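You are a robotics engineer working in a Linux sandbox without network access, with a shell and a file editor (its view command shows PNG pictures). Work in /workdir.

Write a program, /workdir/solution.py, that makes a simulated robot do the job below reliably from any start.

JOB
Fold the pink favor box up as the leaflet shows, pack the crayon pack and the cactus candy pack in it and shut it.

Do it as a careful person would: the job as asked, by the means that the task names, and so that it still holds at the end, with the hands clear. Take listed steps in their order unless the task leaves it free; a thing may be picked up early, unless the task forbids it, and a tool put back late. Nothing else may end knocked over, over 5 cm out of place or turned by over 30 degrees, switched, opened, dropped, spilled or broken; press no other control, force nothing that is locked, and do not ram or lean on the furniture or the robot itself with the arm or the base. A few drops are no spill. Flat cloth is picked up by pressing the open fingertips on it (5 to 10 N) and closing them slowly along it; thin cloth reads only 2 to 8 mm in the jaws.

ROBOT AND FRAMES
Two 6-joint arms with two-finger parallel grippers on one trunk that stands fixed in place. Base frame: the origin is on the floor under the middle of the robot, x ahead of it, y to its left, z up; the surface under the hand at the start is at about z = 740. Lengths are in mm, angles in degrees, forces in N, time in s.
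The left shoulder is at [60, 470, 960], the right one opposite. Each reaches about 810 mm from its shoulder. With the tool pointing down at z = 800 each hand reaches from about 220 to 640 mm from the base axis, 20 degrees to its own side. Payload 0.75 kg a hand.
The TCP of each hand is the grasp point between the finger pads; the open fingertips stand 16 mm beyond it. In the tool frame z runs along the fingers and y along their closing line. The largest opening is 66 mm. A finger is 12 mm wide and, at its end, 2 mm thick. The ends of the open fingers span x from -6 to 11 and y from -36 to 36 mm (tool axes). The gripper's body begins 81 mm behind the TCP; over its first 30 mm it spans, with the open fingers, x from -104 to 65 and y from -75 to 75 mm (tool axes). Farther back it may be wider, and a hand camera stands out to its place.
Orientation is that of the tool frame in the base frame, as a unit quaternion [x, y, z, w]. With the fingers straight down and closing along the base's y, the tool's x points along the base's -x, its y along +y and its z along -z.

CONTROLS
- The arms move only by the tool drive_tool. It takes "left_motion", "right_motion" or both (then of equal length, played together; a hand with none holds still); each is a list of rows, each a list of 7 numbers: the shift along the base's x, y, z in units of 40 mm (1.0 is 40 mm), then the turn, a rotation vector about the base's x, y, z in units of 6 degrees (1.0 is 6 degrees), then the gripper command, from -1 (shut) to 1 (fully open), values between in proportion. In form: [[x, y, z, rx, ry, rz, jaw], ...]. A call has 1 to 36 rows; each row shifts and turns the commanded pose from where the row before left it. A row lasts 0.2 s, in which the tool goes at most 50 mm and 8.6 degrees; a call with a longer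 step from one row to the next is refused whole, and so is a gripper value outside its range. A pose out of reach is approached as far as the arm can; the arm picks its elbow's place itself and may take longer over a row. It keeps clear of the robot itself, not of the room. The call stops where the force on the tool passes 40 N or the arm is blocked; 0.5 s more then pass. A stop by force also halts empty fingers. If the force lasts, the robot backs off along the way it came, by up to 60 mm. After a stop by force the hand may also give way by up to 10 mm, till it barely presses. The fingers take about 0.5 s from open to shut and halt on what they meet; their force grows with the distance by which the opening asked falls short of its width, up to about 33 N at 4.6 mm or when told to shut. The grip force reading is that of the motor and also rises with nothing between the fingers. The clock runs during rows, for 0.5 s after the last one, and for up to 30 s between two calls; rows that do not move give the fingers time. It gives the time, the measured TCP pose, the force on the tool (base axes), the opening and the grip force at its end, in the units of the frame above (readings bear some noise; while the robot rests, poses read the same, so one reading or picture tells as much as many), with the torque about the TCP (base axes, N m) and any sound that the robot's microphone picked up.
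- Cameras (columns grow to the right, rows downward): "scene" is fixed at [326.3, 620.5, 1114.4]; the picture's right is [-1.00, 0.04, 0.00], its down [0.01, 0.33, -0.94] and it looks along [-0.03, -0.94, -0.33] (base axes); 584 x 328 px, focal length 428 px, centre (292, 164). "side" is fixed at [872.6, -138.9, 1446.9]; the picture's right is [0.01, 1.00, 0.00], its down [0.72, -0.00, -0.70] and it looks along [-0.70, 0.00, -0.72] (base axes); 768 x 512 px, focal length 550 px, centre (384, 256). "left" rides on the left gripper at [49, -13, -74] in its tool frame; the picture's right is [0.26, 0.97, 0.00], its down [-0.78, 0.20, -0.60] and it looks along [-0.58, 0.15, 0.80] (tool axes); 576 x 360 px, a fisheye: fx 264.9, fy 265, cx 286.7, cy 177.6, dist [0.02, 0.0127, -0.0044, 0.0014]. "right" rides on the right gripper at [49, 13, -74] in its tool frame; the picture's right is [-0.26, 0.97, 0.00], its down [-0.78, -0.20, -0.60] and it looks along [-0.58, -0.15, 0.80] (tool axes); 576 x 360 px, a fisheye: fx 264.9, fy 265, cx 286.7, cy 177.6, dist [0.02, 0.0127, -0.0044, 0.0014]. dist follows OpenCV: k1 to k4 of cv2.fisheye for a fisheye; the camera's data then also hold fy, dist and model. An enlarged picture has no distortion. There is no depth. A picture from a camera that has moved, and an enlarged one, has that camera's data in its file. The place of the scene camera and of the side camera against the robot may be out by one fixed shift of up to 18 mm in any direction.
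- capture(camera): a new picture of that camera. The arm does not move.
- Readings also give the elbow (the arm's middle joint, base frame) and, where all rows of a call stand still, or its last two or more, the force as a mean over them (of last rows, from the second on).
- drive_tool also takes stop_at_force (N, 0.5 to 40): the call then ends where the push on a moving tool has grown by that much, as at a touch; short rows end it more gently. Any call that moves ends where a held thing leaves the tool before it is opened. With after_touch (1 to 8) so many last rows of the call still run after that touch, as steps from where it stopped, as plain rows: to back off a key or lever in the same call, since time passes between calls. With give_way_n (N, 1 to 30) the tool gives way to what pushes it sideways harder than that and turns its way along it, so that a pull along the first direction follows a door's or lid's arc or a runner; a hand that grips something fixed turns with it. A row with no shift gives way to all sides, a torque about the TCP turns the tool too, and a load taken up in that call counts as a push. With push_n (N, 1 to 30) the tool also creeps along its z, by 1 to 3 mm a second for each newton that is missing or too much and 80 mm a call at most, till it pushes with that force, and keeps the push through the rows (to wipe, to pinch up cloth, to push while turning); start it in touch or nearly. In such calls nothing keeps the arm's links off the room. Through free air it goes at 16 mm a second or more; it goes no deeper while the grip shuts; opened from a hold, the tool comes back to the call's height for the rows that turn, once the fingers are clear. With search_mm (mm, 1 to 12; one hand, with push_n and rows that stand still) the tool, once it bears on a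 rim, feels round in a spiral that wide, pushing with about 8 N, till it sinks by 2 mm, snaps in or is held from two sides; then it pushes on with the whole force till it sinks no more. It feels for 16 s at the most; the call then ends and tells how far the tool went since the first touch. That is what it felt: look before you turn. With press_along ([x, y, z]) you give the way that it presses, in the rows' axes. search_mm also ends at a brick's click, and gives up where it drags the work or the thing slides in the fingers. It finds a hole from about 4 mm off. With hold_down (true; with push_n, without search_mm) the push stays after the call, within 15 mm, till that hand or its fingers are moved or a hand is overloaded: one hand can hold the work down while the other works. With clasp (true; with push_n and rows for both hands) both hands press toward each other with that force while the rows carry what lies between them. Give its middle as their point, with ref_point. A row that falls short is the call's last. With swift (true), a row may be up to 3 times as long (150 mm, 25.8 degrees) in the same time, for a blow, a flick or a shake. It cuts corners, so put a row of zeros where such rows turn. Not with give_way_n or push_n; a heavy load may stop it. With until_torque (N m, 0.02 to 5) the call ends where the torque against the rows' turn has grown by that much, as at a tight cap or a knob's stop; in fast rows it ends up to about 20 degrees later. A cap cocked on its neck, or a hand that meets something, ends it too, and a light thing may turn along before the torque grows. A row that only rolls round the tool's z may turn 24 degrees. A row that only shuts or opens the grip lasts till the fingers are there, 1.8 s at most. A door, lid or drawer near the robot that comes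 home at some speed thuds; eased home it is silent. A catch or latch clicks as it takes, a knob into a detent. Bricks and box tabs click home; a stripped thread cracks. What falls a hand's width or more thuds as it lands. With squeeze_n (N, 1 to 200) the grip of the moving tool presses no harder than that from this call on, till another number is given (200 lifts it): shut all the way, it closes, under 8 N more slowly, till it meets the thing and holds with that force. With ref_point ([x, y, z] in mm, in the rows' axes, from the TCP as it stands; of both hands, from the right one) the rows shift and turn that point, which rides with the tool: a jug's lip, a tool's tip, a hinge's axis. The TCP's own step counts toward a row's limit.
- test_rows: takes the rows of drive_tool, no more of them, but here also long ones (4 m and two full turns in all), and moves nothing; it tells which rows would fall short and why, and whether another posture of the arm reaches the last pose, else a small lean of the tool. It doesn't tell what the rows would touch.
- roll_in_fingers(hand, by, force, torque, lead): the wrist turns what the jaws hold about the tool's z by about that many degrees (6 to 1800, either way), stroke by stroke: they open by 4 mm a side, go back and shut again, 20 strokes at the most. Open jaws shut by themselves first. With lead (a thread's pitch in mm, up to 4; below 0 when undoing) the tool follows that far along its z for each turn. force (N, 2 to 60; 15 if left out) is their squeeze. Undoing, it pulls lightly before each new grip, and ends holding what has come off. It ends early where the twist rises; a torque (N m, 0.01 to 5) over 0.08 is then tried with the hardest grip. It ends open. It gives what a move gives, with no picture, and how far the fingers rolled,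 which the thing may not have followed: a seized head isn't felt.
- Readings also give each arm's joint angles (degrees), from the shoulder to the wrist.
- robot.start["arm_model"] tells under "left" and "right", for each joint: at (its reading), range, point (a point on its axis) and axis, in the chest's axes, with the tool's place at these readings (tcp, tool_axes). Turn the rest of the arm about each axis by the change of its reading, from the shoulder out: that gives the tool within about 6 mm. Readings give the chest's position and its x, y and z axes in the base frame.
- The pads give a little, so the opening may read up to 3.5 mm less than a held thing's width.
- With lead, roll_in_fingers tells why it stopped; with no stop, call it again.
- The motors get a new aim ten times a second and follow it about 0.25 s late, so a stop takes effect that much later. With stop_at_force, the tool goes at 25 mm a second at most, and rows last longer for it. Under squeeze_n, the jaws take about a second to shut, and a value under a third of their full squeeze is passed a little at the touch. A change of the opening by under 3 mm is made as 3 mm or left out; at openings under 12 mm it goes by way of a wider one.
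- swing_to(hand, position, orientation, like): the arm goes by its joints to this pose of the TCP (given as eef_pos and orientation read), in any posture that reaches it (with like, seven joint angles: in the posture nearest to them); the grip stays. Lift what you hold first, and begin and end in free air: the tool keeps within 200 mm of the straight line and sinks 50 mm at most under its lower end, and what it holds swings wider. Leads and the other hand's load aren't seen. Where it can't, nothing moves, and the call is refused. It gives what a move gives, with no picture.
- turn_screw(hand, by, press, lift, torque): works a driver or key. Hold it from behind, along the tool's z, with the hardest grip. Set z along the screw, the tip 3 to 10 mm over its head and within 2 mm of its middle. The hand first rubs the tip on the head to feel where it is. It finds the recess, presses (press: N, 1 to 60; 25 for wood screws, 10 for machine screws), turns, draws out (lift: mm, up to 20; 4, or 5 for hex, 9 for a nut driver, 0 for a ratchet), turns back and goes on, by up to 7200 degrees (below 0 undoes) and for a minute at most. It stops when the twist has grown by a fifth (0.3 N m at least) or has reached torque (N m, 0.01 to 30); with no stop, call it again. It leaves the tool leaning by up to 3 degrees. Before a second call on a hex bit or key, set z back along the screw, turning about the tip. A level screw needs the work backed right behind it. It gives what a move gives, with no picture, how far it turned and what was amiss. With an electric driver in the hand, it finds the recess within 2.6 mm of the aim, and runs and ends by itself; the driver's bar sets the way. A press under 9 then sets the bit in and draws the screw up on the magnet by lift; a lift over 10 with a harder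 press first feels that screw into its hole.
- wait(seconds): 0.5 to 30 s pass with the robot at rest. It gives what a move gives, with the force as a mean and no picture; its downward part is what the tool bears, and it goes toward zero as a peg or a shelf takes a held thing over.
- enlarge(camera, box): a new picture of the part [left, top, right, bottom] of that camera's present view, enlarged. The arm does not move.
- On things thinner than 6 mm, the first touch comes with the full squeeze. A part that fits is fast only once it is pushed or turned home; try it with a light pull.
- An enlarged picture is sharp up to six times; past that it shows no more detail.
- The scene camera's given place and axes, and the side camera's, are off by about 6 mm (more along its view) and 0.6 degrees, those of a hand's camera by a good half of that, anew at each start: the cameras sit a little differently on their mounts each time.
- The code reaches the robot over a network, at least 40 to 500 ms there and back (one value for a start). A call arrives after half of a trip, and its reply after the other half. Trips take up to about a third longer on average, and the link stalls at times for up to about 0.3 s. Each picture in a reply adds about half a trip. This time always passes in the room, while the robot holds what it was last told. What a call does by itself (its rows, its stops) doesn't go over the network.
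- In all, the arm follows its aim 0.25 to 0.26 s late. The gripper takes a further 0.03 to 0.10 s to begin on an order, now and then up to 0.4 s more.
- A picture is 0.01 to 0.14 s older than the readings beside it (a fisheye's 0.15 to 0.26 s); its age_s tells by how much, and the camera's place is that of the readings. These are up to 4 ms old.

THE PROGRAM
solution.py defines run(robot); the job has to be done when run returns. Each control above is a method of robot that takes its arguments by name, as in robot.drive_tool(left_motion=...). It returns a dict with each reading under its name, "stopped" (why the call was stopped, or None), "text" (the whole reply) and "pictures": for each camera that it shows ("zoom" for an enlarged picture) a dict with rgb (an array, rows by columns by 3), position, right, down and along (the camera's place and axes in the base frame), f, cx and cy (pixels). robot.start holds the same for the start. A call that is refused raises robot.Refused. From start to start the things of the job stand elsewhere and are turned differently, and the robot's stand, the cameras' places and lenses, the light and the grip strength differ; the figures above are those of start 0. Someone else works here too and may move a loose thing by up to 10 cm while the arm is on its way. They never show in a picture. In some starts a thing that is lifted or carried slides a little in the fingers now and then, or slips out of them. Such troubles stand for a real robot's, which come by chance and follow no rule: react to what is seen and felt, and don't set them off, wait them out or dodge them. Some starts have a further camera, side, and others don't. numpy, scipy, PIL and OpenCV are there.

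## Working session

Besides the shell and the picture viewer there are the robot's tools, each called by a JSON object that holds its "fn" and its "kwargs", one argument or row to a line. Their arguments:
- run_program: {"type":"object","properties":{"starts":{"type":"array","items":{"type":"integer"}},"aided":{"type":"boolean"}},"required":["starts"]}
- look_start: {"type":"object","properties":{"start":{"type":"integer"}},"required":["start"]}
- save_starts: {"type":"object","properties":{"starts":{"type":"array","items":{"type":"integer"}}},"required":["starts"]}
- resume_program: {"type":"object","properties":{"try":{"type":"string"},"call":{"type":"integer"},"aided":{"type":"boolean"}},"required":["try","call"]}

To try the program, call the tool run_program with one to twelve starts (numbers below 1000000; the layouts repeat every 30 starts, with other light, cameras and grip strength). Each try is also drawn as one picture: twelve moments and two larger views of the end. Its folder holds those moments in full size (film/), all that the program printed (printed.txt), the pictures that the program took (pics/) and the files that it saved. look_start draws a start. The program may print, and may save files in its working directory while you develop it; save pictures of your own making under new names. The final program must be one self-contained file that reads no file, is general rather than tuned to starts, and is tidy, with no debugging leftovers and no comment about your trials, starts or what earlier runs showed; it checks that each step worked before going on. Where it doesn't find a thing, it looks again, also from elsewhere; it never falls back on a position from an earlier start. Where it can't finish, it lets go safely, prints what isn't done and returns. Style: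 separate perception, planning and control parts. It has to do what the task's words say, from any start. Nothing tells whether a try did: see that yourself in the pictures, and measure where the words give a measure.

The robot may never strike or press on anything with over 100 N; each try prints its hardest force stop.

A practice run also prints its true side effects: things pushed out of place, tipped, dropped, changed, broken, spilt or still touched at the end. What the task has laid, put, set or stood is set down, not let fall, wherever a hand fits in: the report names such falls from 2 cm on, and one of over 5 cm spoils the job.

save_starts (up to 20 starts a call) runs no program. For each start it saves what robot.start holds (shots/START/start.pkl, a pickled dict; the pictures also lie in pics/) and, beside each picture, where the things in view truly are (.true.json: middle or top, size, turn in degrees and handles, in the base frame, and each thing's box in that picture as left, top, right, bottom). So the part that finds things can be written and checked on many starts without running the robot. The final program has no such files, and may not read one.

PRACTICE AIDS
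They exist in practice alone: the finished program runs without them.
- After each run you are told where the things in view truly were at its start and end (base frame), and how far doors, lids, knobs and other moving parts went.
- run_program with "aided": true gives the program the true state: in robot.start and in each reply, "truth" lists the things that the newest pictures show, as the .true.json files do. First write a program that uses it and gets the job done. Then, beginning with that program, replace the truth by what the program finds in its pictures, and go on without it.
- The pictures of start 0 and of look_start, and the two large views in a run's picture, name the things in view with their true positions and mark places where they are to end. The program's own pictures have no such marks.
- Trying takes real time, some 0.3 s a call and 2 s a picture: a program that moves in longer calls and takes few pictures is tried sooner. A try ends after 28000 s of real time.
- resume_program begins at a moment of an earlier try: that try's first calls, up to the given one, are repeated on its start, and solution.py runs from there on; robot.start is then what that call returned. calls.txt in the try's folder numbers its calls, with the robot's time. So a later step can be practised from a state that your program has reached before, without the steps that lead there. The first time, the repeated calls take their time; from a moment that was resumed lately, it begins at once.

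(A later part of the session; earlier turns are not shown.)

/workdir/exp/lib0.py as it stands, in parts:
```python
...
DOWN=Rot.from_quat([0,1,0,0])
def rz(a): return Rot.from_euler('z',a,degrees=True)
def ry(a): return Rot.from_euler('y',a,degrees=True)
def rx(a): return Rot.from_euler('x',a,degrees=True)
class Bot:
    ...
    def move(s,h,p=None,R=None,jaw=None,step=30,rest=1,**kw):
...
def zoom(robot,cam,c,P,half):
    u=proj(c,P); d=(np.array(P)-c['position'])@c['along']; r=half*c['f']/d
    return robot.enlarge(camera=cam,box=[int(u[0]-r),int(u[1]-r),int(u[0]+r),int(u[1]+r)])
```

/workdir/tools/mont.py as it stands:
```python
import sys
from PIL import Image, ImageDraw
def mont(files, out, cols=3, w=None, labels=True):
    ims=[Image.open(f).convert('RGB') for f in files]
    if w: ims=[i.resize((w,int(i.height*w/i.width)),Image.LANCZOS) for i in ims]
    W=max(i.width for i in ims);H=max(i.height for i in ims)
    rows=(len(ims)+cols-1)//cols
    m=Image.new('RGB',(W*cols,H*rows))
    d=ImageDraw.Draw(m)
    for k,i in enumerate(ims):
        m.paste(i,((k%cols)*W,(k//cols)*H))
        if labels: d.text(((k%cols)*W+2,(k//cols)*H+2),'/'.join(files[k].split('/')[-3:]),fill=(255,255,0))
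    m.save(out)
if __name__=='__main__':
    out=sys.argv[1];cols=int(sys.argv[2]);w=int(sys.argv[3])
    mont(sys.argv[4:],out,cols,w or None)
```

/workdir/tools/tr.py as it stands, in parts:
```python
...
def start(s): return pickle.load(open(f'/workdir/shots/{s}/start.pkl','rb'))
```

```bash
cd /workdir; cut -c1-420 runs/003_start0/printed.txt; ls runs/003_start0/pics; python3 tools/mont.py tmp/m.png 3 0 runs/003_start0/pics/*_zoom.png
```

```text
left t 2.1 cmd [330. 150. 960.] err [-1.   0.7 -3.6] rot [ 0.8  0.9 -0.3] F [7.9, -9.9, 0.4] w 66.1 J [49.8, 14.4, 0.0, 91.0, 0.2, 75.8, 49.4] None
time_s: 2.1
left_eef_pos: [329.0, 150.7, 956.4]
left_orientation: [0.003, 1.0, 0.007, -0.008]
left_contact_force: [7.9, -9.9, 0.4]
left_torque: [0.2, 0.18, 0.0]
left_grip_width: 66.1
left_finger_force: 0.0
left_joint angles: [49.8, 14.4, 0.0, 91.0, 0.2, 75.8, 49.4]
left_elbow: [144.8, 368.8, 1236.0]
right_eef_pos: [333.8, -347.4, 1076.5]
right_orientation: [0.0, 1.0, -0.002, -0.003]
right_contact_force: [2.9, 0.8, 3.6]
right_torque: [-0.1, 0.22, 0.02]
right_grip_width: 66.1
right_finger_force: 0.1
right_joint angles: [24.2, -10.9, 0.0, 98.9, 0.0, 92.4, 24.1]
right_elbow: [61.9, -469.1, 1265.9]
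left joints allow a turn about the tool's z of: [220.0, -120.0]
chest position: [-0.0, -0.2, 960.1]
chest axes: [[1.0, 0.0, 0.0], [0.0, 1.0, 0.0], [0.0, 0.0, 1.0]]
dict_keys(['stopped', 'text', 'time_s', 'left_eef_pos', 'left_orientation', 'left_contact_force', 'left_torque', 'left_grip_width', 'left_finger_force', 'left_joint angles', 'left_elbow', 'right_eef_pos', 'right_orientation', 'right_contact_force', 'right_torque', 'right_grip_width', 'right_finger_force', 'right_joint angles', 'right_elbow', "left joints allow a turn about the tool's z of", 'chest position', 'chest a
taken dict_keys(['stopped', 'text', 'taken', 'truth', 'pictures']) {'position': array([ 281.6,  135.2, 1031. ]), 'right': array([-0.3,  1. ,  0. ]), 'down': array([0.8, 0.2, 0.6]), 'along': array([ 0.6,  0.2, -0.8]), 'f': 264.9, 'cx': 286.7, 'cy': 177.6, 'fy': 265.0, 'dist': array([ 0.,  0., -0.,  0.]), 'model': 'fisheye', 'age_s': 0.25}
left t 6.4 cmd [330. 150. 960.] err [-2.6  2.1  1.9] rot [0.4 2.5 0.2] F [-3.6, 3.6, -4.1] w 66.1 J [49.2, 14.3, 0.0, 90.1, 1.6, 77.6, -41.0] None
left t 9.0 cmd [330. 150. 960.] err [-2.4  2.   2.4] rot [0.4 2.3 0.2] F [-0.3, -0.7, -1.1] w 0.0 J [49.1, 14.3, 0.0, 90.1, 1.6, 77.6, -41.2] None
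left t 13.6 cmd [330. 150. 960.] err [-0.6  1.7 -3.4] rot [ 0.5  0.6 -0.1] F [8.0, -9.7, 1.2] w 0.0 J [49.6, 14.0, 0.0, 91.5, 0.3, 75.2, 49.4] None
left t 15.1 cmd [330. 150. 960.] err [-0.9  1.9 -2.8] rot [ 0.5  0.6 -0.1] F [3.6, -4.4, -2.1] w 0.0 J [49.7, 13.9, 0.0, 91.5, 0.2, 75.3, 49.4] None
left t 16.2 cmd [330. 150. 960.] err [-1.   1.9 -2.6] rot [ 0.5  0.6 -0.1] F [4.1, -4.6, -3.0] w 0.0 J [49.7, 13.9, 0.0, 91.5, 0.2, 75.3, 49.4] None
left t 17.3 cmd [332. 150. 960.] err [-3.   2.  -2.3] rot [ 0.5  0.6 -0.1] F [-0.7, -0.2, -5.5] w 0.0 J [49.7, 13.9, 0.0, 91.5, 0.2, 75.3, 49.4] None
left t 18.4 cmd [334. 150. 960.] err [-3.3  1.3 -0.1] rot [ 0.1  0.3 -0.1] F [-3.2, 2.9, -3.8] w 0.0 J [49.6, 13.8, 0.0, 91.1, 0.2, 75.4, 49.3] None
left t 19.6 cmd [336. 150. 960.] err [-2.6  1.4  2.4] rot [-0.1  0.2 -0.1] F [-4.6, 3.6, -3.9] w 0.0 J [49.3, 13.8, 0.0, 90.6, 0.2, 75.6, 49.1] None
left t 20.7 cmd [340. 150. 960.] err [-3.4  1.3  5.7] rot [-0.3 -0.1 -0.1] F [-5.3, 5.1, -3.6] w 0.0 J [49.0, 13.8, 0.0, 90.0, 0.2, 75.8, 48.8] None
left t 21.9 cmd [330. 150. 960.] err [0.1 2.  0.8] rot [ 0.3  0.5 -0.1] F [6.5, -8.4, 1.9] w 0.0 J [49.5, 13.8, 0.0, 91.0, 0.2, 75.8, 49.4] None
left t 23.0 cmd [330. 160. 960.] err [-1.4  0.1 -2.2] rot [ 0.7  0.8 -0.1] F [7.3, -10.6, 0.9] w 0.0 J [49.0, 12.9, 0.0, 92.8, 0.2, 75.3, 48.8] None
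left t 24.2 cmd [330. 150. 960.] err [-1.2  3.1  3.8] rot [-0.2  0.1 -0.1] F [-3.6, 4.5, -3.9] w 0.0 J [49.6, 12.9, 0.0, 91.7, 0.2, 75.4, 49.4] None
left t 25.3 cmd [330. 150. 950.] err [-0.6  2.2 10. ] rot [-0.6 -0.3 -0.1] F [2.1, -2.2, 3.2] w 0.0 J [49.6, 12.9, 0.0, 92.4, 0.2, 74.0, 49.4] None
left t 26.4 cmd [330. 150. 960.] err [-0.9  2.9  3.1] rot [-0.2  0.  -0.1] F [-3.0, 3.5, -2.3] w 0.0 J [49.6, 12.9, 0.0, 91.8, 0.2, 75.1, 49.4] None
left t 28.2 cmd [330. 150. 860.] err [-1.1  0.3 12.8] rot [-1.  -0.7  0. ] F [0.5, 0.2, 4.4] w 0.0 J [49.9, 19.1, 0.0, 101.2, 0.2, 58.5, 49.7] None
left t 29.3 cmd [330. 150. 860.] err [-1.2  0.5 12.5] rot [-1.  -0.6  0. ] F [1.5, -0.6, 3.3] w 0.0 J [49.9, 19.2, 0.0, 101.2, 0.2, 58.5, 49.7] None
left t 30.4 cmd [330. 150. 862.] err [-1.3  0.6 10.2] rot [-0.9 -0.6  0. ] F [-3.0, 3.0, 1.4] w 0.0 J [49.9, 19.2, 0.0, 101.2, 0.2, 58.5, 49.7] None
left t 31.6 cmd [330. 150. 864.] err [-1.7  1.1  8.1] rot [-0.8 -0.5  0. ] F [-0.8, -0.3, 0.2] w 0.0 J [49.9, 19.2, 0.0, 101.2, 0.2, 58.7, 49.7] None
left t 32.7 cmd [330. 150. 870.] err [-4.   3.8  2.2] rot [ 0.   0.1 -0.1] F [-1.5, 2.3, -2.2] w 0.0 J [49.9, 19.2, 0.0, 101.2, 0.2, 59.7, 49.7] None
{'stopped': None, 'text': 'left hand would fall short: row 2, 3 (row 2: joint 5 at its end (1 is at the shoulder); short by 346.0 mm and 0.0 degrees; no clear posture reaches the last pose from here)', 'left hand would fall short': 'row 2, 3 (row 2: joint 5 at its end (1 is at the shoulder); short by 346.0 mm and 0.0 degrees; no clear posture reaches the last pose from here)', 'truth': [{'name': 'pink favor box', 'ce
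000_left.json
000_left.png
000_right.json
000_right.png
000_scene.json
000_scene.png
000_side.json
000_side.png
002_zoom.json
002_zoom.png
003_left.json
003_left.png
006_zoom.json
006_zoom.png
007_zoom.json
007_zoom.png
009_zoom.json
009_zoom.png
010_zoom.json
010_zoom.png
011_left.json
011_left.png
014_zoom.json
014_zoom.png
```

View /workdir/tmp/m.png

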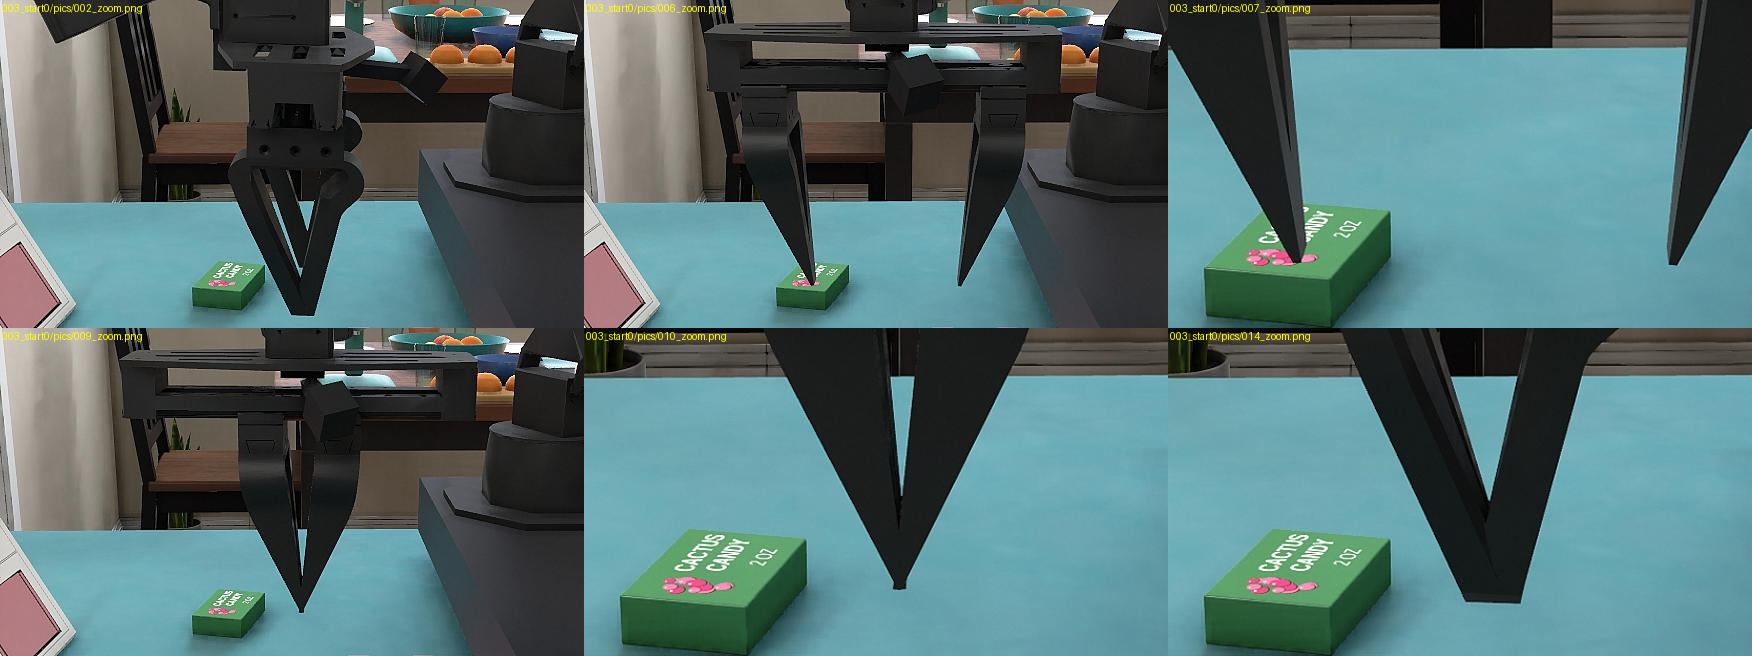

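```bash
cd /workdir; cat > exp/kin.py <<'EOF'
import numpy as np
from scipy.spatial.transform import Rotation as Rot
SIDE={'left':1,'right':-1}
def Rx(a): c,s=np.cos(np.radians(a)),np.sin(np.radians(a)); return np.array([[1,0,0],[0,c,-s],[0,s,c]])
def Ry(a): c,s=np.cos(np.radians(a)),np.sin(np.radians(a)); return np.array([[c,0,s],[0,1,0],[-s,0,c]])
def Rz(a): c,s=np.cos(np.radians(a)),np.sin(np.radians(a)); return np.array([[c,-s,0],[s,c,0],[0,0,1]])
UP=np.array([60,0,300.]); FORE=300.; HAND=199.7
def fk(h,q,full=False):
    s=-SIDE[h]
    p0=np.array([60,470*SIDE[h],960.])
    R1=Rz(s*q[0]); R2=R1@Ry(q[1]); pe=p0+R2@UP
    R3=R2@Ry(q[2]); pw=pe+R3[:,2]*FORE
    R4=R3@Rz(s*q[3]); R5=R4@Ry(q[4]); R6=R5@Rz(s*q[5]); p=pw+R6[:,2]*HAND
    if full:
        ax=np.array([[0,0,s],R1[:,1],R1[:,1],s*R3[:,2],R4[:,1],s*R5[:,2]]); pts=np.array([p0,p0,pe,pw,pw,pw])
        return p,R6,ax,pts
    return p,R6
def jac(h,q):
    p,R,ax,pts=fk(h,q,True)
    return np.vstack([np.cross(ax,p-pts).T/1000,ax.T])
def ik(h,p,R,like):
    s=-SIDE[h]
    w=np.array(p)-R[:,2]*HAND-[60,470*SIDE[h],960.]
    a=np.degrees(np.arctan2(w[1],w[0])); r=np.hypot(w[0],w[1]); d=np.linalg.norm(w); L=np.linalg.norm(UP); o=np.degrees(np.arctan2(60,300))
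    b=np.degrees(np.arccos(np.clip((L*L+d*d-FORE**2)/(2*L*d),-1,1)))
    e=np.degrees(np.arccos(np.clip((d*d-L*L-FORE**2)/(2*L*FORE),-1,1)))
    q1=np.degrees(np.arctan2(r,w[2]))-b-o; q2=e+o
    M=(Rz(a)@Ry(q1+q2)).T@R
    best=None
    for f in (1,-1):
        q4=f*np.degrees(np.arccos(np.clip(M[2,2],-1,1)))
        q3=np.degrees(np.arctan2(f*M[1,2],f*M[0,2])); q5=np.degrees(np.arctan2(f*M[2,1],-f*M[2,0]))
        q=np.array([s*a,q1,q2,s*q3,q4,s*q5])
        if best is None or np.abs(q-like).sum()<np.abs(best-like).sum(): best=q
    return best
def q6(r,h): return np.delete(np.array(r[h+'_joint angles']),2)
EOF
cat > exp/e2.py <<'EOF'
def run(robot):
    b=Bot(robot); cs=robot.start['pictures']['side']
    T={t['name']:t for t in robot.start['truth']}['pink favor box']
    c=np.array(T['centre']); Rb=rz(T['yaw']+90)
    for u,v,hh in [(70,0,230),(0,140,80),(0,-140,80),(-50,0,80),(100,70,70),(100,-70,70),(200,60,70),(200,-60,70)]:
        zoom(robot,'side',cs,c+Rb.apply([u,v,0]),hh)
    rng=np.random.default_rng(0); log=[]
    import io,contextlib
    for h,s in (('left',1),('right',-1)):
      with contextlib.redirect_stdout(io.StringIO()):
        o='right' if s>0 else 'left'
        b.move(o,[330,-s*400,1000],DOWN)
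        for i in range(14):
            P=c+[rng.uniform(-60,60),s*rng.uniform(-20,150),rng.uniform(70,220)]
            R=rx(-s*rng.uniform(-10,50))*ry(rng.uniform(-10,25))*rz(-s*rng.uniform(-30,120))*DOWN
            for k in range(4):
                if k: P=P+rng.normal(0,[0,15,8,5][k],3); R=Rot.from_rotvec(rng.normal(0,2,3),degrees=True)*R
                r=b.move(h,P,R,rest=2)
                e=dict(h=h,p=P,R=R.as_matrix(),r={k:v for k,v in r.items() if k!='truth'})
                if k in (0,3): e['pic']=robot.capture(camera=h)['pictures'][h]
                log.append(e)
    pickle.dump((robot.start,log),open('log.pkl','wb'))
EOF
cat exp/lib0.py exp/e2.py > solution.py
```

```text
(no output)
```

{"fn": "run_program", "kwargs": {
  "starts": [19],
  "aided": true
}}

```text
start 19: the program ran to its end; ended at 202 s after 178 calls; force stops 0; side effects: none; picture: runs/004_start19/film.png
truly, at the start (base frame, mm): pink favor box middle [346.0, -62.0, 741.0], turned -110.0 degrees; crayon pack middle [344.0, 274.0, 749.0], turned 87.0 degrees; pink favor box inside top [349.0, -63.0, 743.0], turned -110.0 degrees; cactus candy pack middle [588.0, -273.0, 750.0], turned 172.0 degrees; pink favor box left inner wall middle [408.0, 104.0, 741.0], turned to 0.0 degrees (shut 90.0, open 0.0); pink favor box left wall top middle [397.0, 76.0, 741.0], turned to 0.0 degrees (shut 90.0, open 0.0); pink favor box left outer wall middle [386.0, 47.0, 741.0], turned to -0.0 degrees (shut 90.0, open 0.0); pink favor box left front ear middle [307.0, 70.0, 741.0], turned to -0.0 degrees (shut 90.0, open 0.0); pink favor box left back ear middle [462.0, 12.0, 741.0], turned to 0.0 degrees (shut 90.0, open 0.0); pink favor box right outer wall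 middle [305.0, -170.0, 741.0], turned to -0.0 degrees (shut 90.0, open 0.0); pink favor box right wall top middle [294.0, -199.0, 741.0], turned to 0.0 degrees (shut 90.0, open 0.0); pink favor box right back ear middle [385.0, -194.0, 741.0], turned to 0.0 degrees (shut 90.0, open 0.0); pink favor box right inner wall middle [284.0, -228.0, 741.0], turned to 0.0 degrees (shut 90.0, open 0.0); pink favor box right front ear middle [230.0, -136.0, 741.0], turned to -0.0 degrees (shut 90.0, open 0.0); pink favor box back wall middle [425.0, -91.0, 741.0], turned to -0.0 degrees (shut 90.0, open 0.0); pink favor box front wall middle [267.0, -32.0, 741.0], turned to 0.0 degrees (shut 90.0, open 0.0)
truly, at the end (base frame, mm): pink favor box middle [346.0, -62.0, 741.0], turned -110.0 degrees; crayon pack middle [344.0, 274.0, 749.0], turned 87.0 degrees; pink favor box inside top [349.0, -63.0, 743.0], turned -110.0 degrees; cactus candy pack middle [588.0, -273.0, 750.0], turned 172.0 degrees; pink favor box right back ear middle [385.0, -194.0, 741.0], turned to 0.0 degrees (shut 90.0, open 0.0); pink favor box back wall middle [425.0, -91.0, 741.0], turned to -0.0 degrees (shut 90.0, open 0.0); pink favor box right outer wall middle [305.0, -170.0, 741.0], turned to -0.0 degrees (shut 90.0, open 0.0); pink favor box right wall top middle [294.0, -199.0, 741.0], turned to 0.0 degrees (shut 90.0, open 0.0); pink favor box right lid wing middle [469.0, -211.0, 741.0], turned to 0.0 degrees (shut 90.0, open 0.0); pink favor box lid middle [502.0, -120.0, 741.0], turned to -0.0 degrees (shut 90.0, open 0.0); pink favor box right inner wall middle [284.0, -228.0, 741.0], turned to 0.0 degrees (shut 90.0, open 0.0); pink favor box right front ear middle [230.0, -136.0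, 741.0], turned to -0.0 degrees (shut 90.0, open 0.0); pink favor box front wall middle [267.0, -32.0, 741.0], turned to 0.0 degrees (shut 90.0, open 0.0); pink favor box left back ear middle [462.0, 12.0, 741.0], turned to 0.0 degrees (shut 90.0, open 0.0); pink favor box tuck flap middle [575.0, -148.0, 741.0], turned to -0.0 degrees (shut 90.0, open 0.0); pink favor box left lid wing middle [537.0, -30.0, 741.0], turned to 0.0 degrees (shut 90.0, open 0.0)
truly, parts that move: pink favor box left inner wall turns from 90 (shut) to 0 (open) degrees: 0 at the start, 0 to 0 on the way, 0 at the end; pink favor box left wall top turns from 90 (shut) to 0 (open) degrees: 0 at the start, 0 to 0 on the way, 0 at the end; pink favor box left outer wall turns from 90 (shut) to 0 (open) degrees: -0 at the start, -0 to -0 on the way, -0 at the end; pink favor box left front ear turns from 90 (shut) to 0 (open) degrees: -0 at the start, -0 to -0 on the way, -0 at the end; pink favor box left back ear turns from 90 (shut) to 0 (open) degrees: 0 at the start, 0 to 0 on the way, 0 at the end; pink favor box right outer wall turns from 90 (shut) to 0 (open) degrees: -0 at the start, -0 to -0 on the way, -0 at the end; pink favor box right wall top turns from 90 (shut) to 0 (open) degrees: 0 at the start, 0 to 0 on the way, 0 at the end; pink favor box right back ear turns from 90 (shut) to 0 (open) degrees: 0 at the start, 0 to 0 on the way, 0 at the end
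```

```bash
cd /workdir; ls runs/004_start19; python3 -c "import matplotlib; print(matplotlib.__version__)"; python3 - <<'EOF'
import sys,pickle; sys.path.insert(0,'exp')
from kin import *
np.set_printoptions(precision=2, suppress=True, linewidth=200)
st,log=pickle.load(open('runs/004_start19/log.pkl','rb'))
for h in ('left','right'):
    E=[];TAU=[];D=[];prev=None;FK=[]
    for e in log:
        if e['h']!=h: continue
        r=e['r'];q=q6(r,h);p,R=fk(h,q)
        FK.append(np.r_[p-r[h+'_eef_pos'],(Rot.from_matrix(R)*Rot.from_quat(r[h+'_orientation']).inv()).as_rotvec(degrees=True)])
        qr=ik(h,r[h+'_eef_pos'],Rot.from_quat(r[h+'_orientation']).as_matrix(),q)
        qc=ik(h,e['p'],e['R'],q)
        tau=jac(h,q).T@np.r_[r[h+'_contact_force'],r[h+'_torque']]
        if prev is not None:
            E.append(qc-qr);TAU.append(tau);D.append(qr-prev)
            if len(E)<24: print(h[0],np.round(qr-prev,1),qc-qr,tau,r['stopped'])
        prev=qr
    print(np.mean(FK,0),np.std(FK,0))
    E=np.array(E);TAU=np.array(TAU);D=np.array(D)
    for j in range(6):
        m=D[:,j]>0.4;n=D[:,j]<-0.4
        print(j,'pos',np.median(E[m,j]).round(2),E[m,j].std().round(2),'neg',np.median(E[n,j]).round(2),E[n,j].std().round(2),'kp',np.polyfit(np.radians(E[:,j]),TAU[:,j],1))
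EOF
```

```text
calls.txt
film
film.png
log.pkl
pics
printed.txt
solution.py
l [-2.3 -3.8 13.5 -0.4 -9.9 -5.1] [  3.63  11.49 -19.74  -1.3    9.93 -19.43] [-1.06 -2.16 -4.69 -0.05 -4.75  0.05] None
l [ 1.2 -5.9 13.3  0.1 -9.1 -1. ] [  3.95  18.09 -33.06  -1.31  16.37 -18.05] [-1.18 -1.79 -5.12 -0.07 -4.51 -0.01] None
l [ 0.5 -0.  -0.  -2.5  0.6  1.5] [  3.82  18.18 -33.03  -1.18  17.06 -18.39] [-0.44  0.79 -2.03 -0.02 -2.84 -0.05] None
l [-10.9 -35.2  44.2  48.  -33.8  -4.8] [  3.88   7.74  -9.67  -2.79   1.74 -19.97] [-1.7   0.69 -2.89  0.56 -2.19 -0.03] None
l [ 1.6 -1.7  2.5 -1.  -2.1  2.1] [  4.01   8.01  -9.63  -2.35   1.86 -20.31] [-2.32  0.85 -2.92  0.44 -2.32 -0.01] None
l [ 2.2 -2.7  1.1 -5.5 -4.   6.3] [  3.95   8.16  -9.51  -2.57   2.17 -20.02] [-1.94  1.59 -1.52  0.08 -1.72  0.02] None
l [-0.6 -0.1  0.2  1.1 -0.4  3. ] [  3.57   7.8   -8.67  -1.69   1.67 -20.6 ] [-1.55  0.84 -2.88  0.38 -2.1  -0.09] None
l [  7.4   6.8 -18.4 -39.8  43.2 117.4] [  1.17   6.64  -2.52   6.6   -6.13 -23.64] [ 0.7   1.39  4.   -0.26  2.23  0.  ] None
l [ 2.2 -1.6  3.5 -1.9 -0.8  1.4] [  1.5    4.52  -1.58   6.07  -6.83 -23.65] [-0.88 -0.23 -3.73  0.02 -2.58 -0.02] None
l [ 0.9 -0.1 -2.5  0.5  2.   0.6] [  1.2    4.98  -2.25   6.61  -6.47 -23.78] [-0.52  1.77  1.69 -0.56  0.15 -0.02] None
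l [-2.1 -2.3  2.9  2.6 -3.8 -2. ] [  1.02   4.35  -0.76   6.67  -6.96 -24.78] [-0.78 -0.4  -4.06  0.12 -2.79  0.03] None
l [ -11.6   -3.1   17.1   12.9  -25.4 -160.6] [  6.13   9.36  -7.97  -4.95  -0.74 -16.45] [ 0.75 -0.18  2.   -0.23  1.31 -0.04] None
l [ 0.2  0.   0.6 -3.2  2.7  1.5] [  6.67   8.17  -7.29  -4.91  -0.66 -16.31] [-0.31 -0.63 -2.71  0.45 -1.78  0.  ] None
l [ 1.5  0.7  0.  -0.4 -0.9  4. ] [  6.16   9.68  -8.82  -4.49   0.2  -16.61] [ 0.68  0.16  2.56 -0.29  1.75 -0.03] None
l [ 0.7 -0.  -0.1 -3.   1.2  0.8] [  6.28   9.35  -8.37  -4.64   0.55 -16.25] [-0.51 -0.13 -0.45 -0.04 -0.45  0.03] None
l [ -1.3 -16.8  16.3  17.9 -18.4  99.9] [  2.84   8.24  -2.63   9.46  -2.72 -31.31] [-1.49  0.15 -3.04  0.32 -1.85  0.  ] None
l [-4.3  0.   0.5  4.8  3.6 -8.1] [  3.1    9.01  -2.48   8.85  -1.95 -30.97] [-0.29 -0.05 -2.01  0.37 -1.34 -0.02] None
l [ 0.3 -0.   3.5  0.3 -3.1 -2. ] [  3.42   9.18  -2.7    9.67  -2.29 -31.85] [-1.14  0.04 -1.76  0.2  -1.01  0.03] None
l [-0.8 -0.   0.3  2.9  1.  -0. ] [  3.17   9.24  -2.69   9.63  -1.65 -32.  ] [-0.24 -0.05 -2.28  0.5  -1.39 -0.02] None
l [ 18.6  15.8 -34.4 -38.2   9.7  42.9] [  1.3    8.21  -5.1    6.89  -2.82 -27.13] [-0.2   1.12  4.08 -0.26  2.45 -0.03] None
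l [ 1.3  2.6 -0.2 -0.7 -2.1 -1.2] [  1.1    8.47  -5.59   6.99  -2.81 -27.37] [-0.55  0.31  1.61 -0.14  1.26  0.08] None
l [ 1.7 -0.   0.1 -2.9  1.8  4.4] [  0.92   8.15  -6.28   6.52  -2.21 -26.52] [-0.05  1.23  2.34 -0.03  1.09 -0.  ] None
l [-0.3  1.2 -0.9 -1.3  1.8  0.8] [  0.56   8.72  -6.59   6.83  -2.24 -26.61] [0.12 1.27 4.03 0.03 2.35 0.02] None
[ 0.22 -0.27 -0.14 -0.    0.01 -0.06] [0.27 0.22 0.34 0.07 0.06 0.05]
0 pos 3.82 3.05 neg 3.57 2.96 kp [-2.37 -0.16]
1 pos 16.48 4.63 neg 14.86 4.92 kp [-1.73  0.66]
2 pos -19.08 9.2 neg -19.77 9.56 kp [ 1.14 -0.15]
3 pos 6.64 9.33 neg 6.3 8.49 kp [0.1  0.04]
4 pos 7.31 6.74 neg 8.55 7.17 kp [-2.2  -0.23]
5 pos -18.39 7.75 neg -15.23 10.47 kp [-0.02 -0.01]
r [ 2.3 -2.8  0.7 -2.6 -0.1  7.1] [ 0.59 -0.48 -0.04 -0.83 -0.33  0.99] [-1.04  0.87 -2.7   0.1  -2.01  0.02] None
r [ 0.  -2.2  0.5  1.1  0.2 -5. ] [ 0.21 -0.47  0.08 -0.05 -0.63 -0.2 ] [-0.78  0.58 -2.62  0.09 -1.6   0.01] None
r [ 0.1 -1.5  0.6 -0.6  0.2  0.1] [-0.06 -0.55 -0.03 -0.23 -0.16 -0.37] [ 0.03  1.23 -1.56  0.29 -1.38  0.07] None
r [ 12.4  31.9 -55.7 -21.3  53.8   7.3] [ 0.49  0.5  -0.43 -0.84  0.15 -0.11] [-0.11  1.63  4.54 -0.07  3.07  0.01] None
r [ 1.2 -1.7  5.7 -2.2 -1.8 -0.5] [ 0.26 -2.16  0.98 -0.71 -0.64 -0.11] [-0.35 -0.89 -4.48 -0.03 -3.22  0.02] None
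r [-0.1 -3.4  4.  -0.3 -4.4  0.5] [-0.09 -1.81  0.61 -0.5  -0.41  0.1 ] [ 0.21 -0.68 -4.24  0.11 -3.01  0.03] None
r [-0.1 -1.5  2.  -0.3 -3.9  2.7] [-0.08 -1.52  0.28 -0.46 -0.15  0.33] [-0.32 -0.26 -3.72 -0.03 -2.75  0.  ] None
r [-29.5  -4.8  28.3  51.6 -12.6 -31.6] [-0.17  1.31 -0.66 -0.38  0.69 -0.38] [ 0.19 -1.49 -1.28  0.49 -0.2  -0.04] None
r [ 1.2 -1.2  2.2 -0.  -0.7  2.5] [ 0.47 -1.21  0.01 -0.57 -0.54 -0.13] [-1.49  0.54 -2.83  0.76 -2.   -0.01] None
r [ 0.5 -0.3 -2.6 -3.3  2.2  4.5] [ 0.4  -0.81 -1.25 -0.6   0.42 -0.  ] [-0.01  2.51  1.78 -0.75 -0.41  0.04] None
r [-0.2  0.1  1.7  3.9 -1.4 -7.6] [ 0.14 -0.55 -0.4  -0.58 -0.18 -0.41] [-1.69  0.45 -2.63  0.56 -1.88  0.04] None
r [ -3.4  -0.1   0.1  -1.9  -3.  -24.4] [ 0.1  -0.71 -0.73 -0.67 -0.73 -0.42] [-0.09  1.29  0.22 -0.04 -0.31  0.08] None
r [-5.7 -1.2  4.7 -0.6  1.4 -8.1] [ 0.01 -1.08 -0.25 -0.76 -0.31 -0.45] [-1.78  0.55 -3.06  0.72 -2.57  0.06] None
r [-1.6  1.6 -0.3  2.5  1.5 -2.7] [ 0.03  0.96 -1.2  -0.25 -0.35 -0.39] [ 1.46  0.19  2.79 -0.89  1.51 -0.02] None
r [-0.7  2.1 -1.9  0.2  0.3  1.6] [ 0.04  1.13 -1.55 -0.43  0.05  0.39] [ 1.77  0.09  2.99 -0.92  1.77 -0.07] None
r [ 27.1  -0.3 -18.  -19.9  -5.3 -30.4] [ 0.61 -1.26  0.14 -0.64 -2.24  0.03] [-0.03  1.76  2.37 -0.48  1.05  0.03] None
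r [ 3.7  0.  -1.8 -0.5  0.8  2.4] [ 0.48 -0.13  0.1  -0.76 -1.59  0.41] [ 0.42  1.09  3.48 -0.72  1.91  0.01] None
r [ 0.3  1.3 -3.4  0.9 -0.1  0. ] [ 0.66 -0.1   0.46 -0.33 -2.18 -0.16] [ 0.84  0.1   2.91 -0.45  2.37 -0.02] None
r [-0.5  0.5 -0.7  1.8  0.9 -0.5] [ 0.24  0.06  0.22 -0.33 -1.75 -0.18] [ 1.16  1.17  4.01 -0.81  2.38 -0.  ] None
r [ -0.2   9.    2.7 -30.6   5.4  18. ] [ 0.27  0.57  0.58 -1.14 -1.49  0.87] [ 0.36 -1.58 -1.27  0.29 -0.37 -0.01] None
r [-2.3 -1.9 11.   3.  -6.4 -5.1] [ 0.33 -1.48  0.43 -0.92 -1.6   0.78] [ 0.09 -0.23 -3.68  0.16 -2.39  0.  ] None
r [ 1.9 -2.7  4.6 -3.5 -5.6  5.4] [ 0.6  -1.37  0.49 -1.14 -1.74  1.08] [-0.78 -0.02 -3.71 -0.16 -2.35  0.01] None
r [ 0.  -0.6  0.8  1.9 -2.4 -0.6] [ 0.69 -1.49  0.79 -1.09 -2.21  0.95] [-0.17 -0.08 -3.62  0.02 -2.21 -0.03] None
[ 0.25  0.23 -0.11 -0.01  0.01  0.05] [0.25 0.23 0.27 0.07 0.07 0.07]
0 pos 0.48 0.19 neg 0.13 0.2 kp [-15.19  -0.02]
1 pos 0.96 0.49 neg -1.22 0.76 kp [-6.75  0.41]
2 pos 0.01 0.47 neg -0.7 0.76 kp [-137.68   -1.04]
3 pos -0.34 0.5 neg -0.76 0.46 kp [-6.11 -0.11]
4 pos -0.11 0.87 neg -0.73 0.83 kp [ 3.13 -0.28]
5 pos 0.14 0.5 neg -0.21 0.48 kp [-0.47  0.  ]Traceback (most recent call last):
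  File "<string>", line 1, in <module>
    import matplotlib; print(matplotlib.__version__)
    ^^^^^^^^^^^^^^^^^
ModuleNotFoundError: No module named 'matplotlib'
```

```bash
cd /workdir; python3 tools/mont.py tmp/m.png 3 600 $(ls runs/004_start19/pics/*_zoom.png | sed -n '1,4p;6p;8p')
```

```text
(no output)
```

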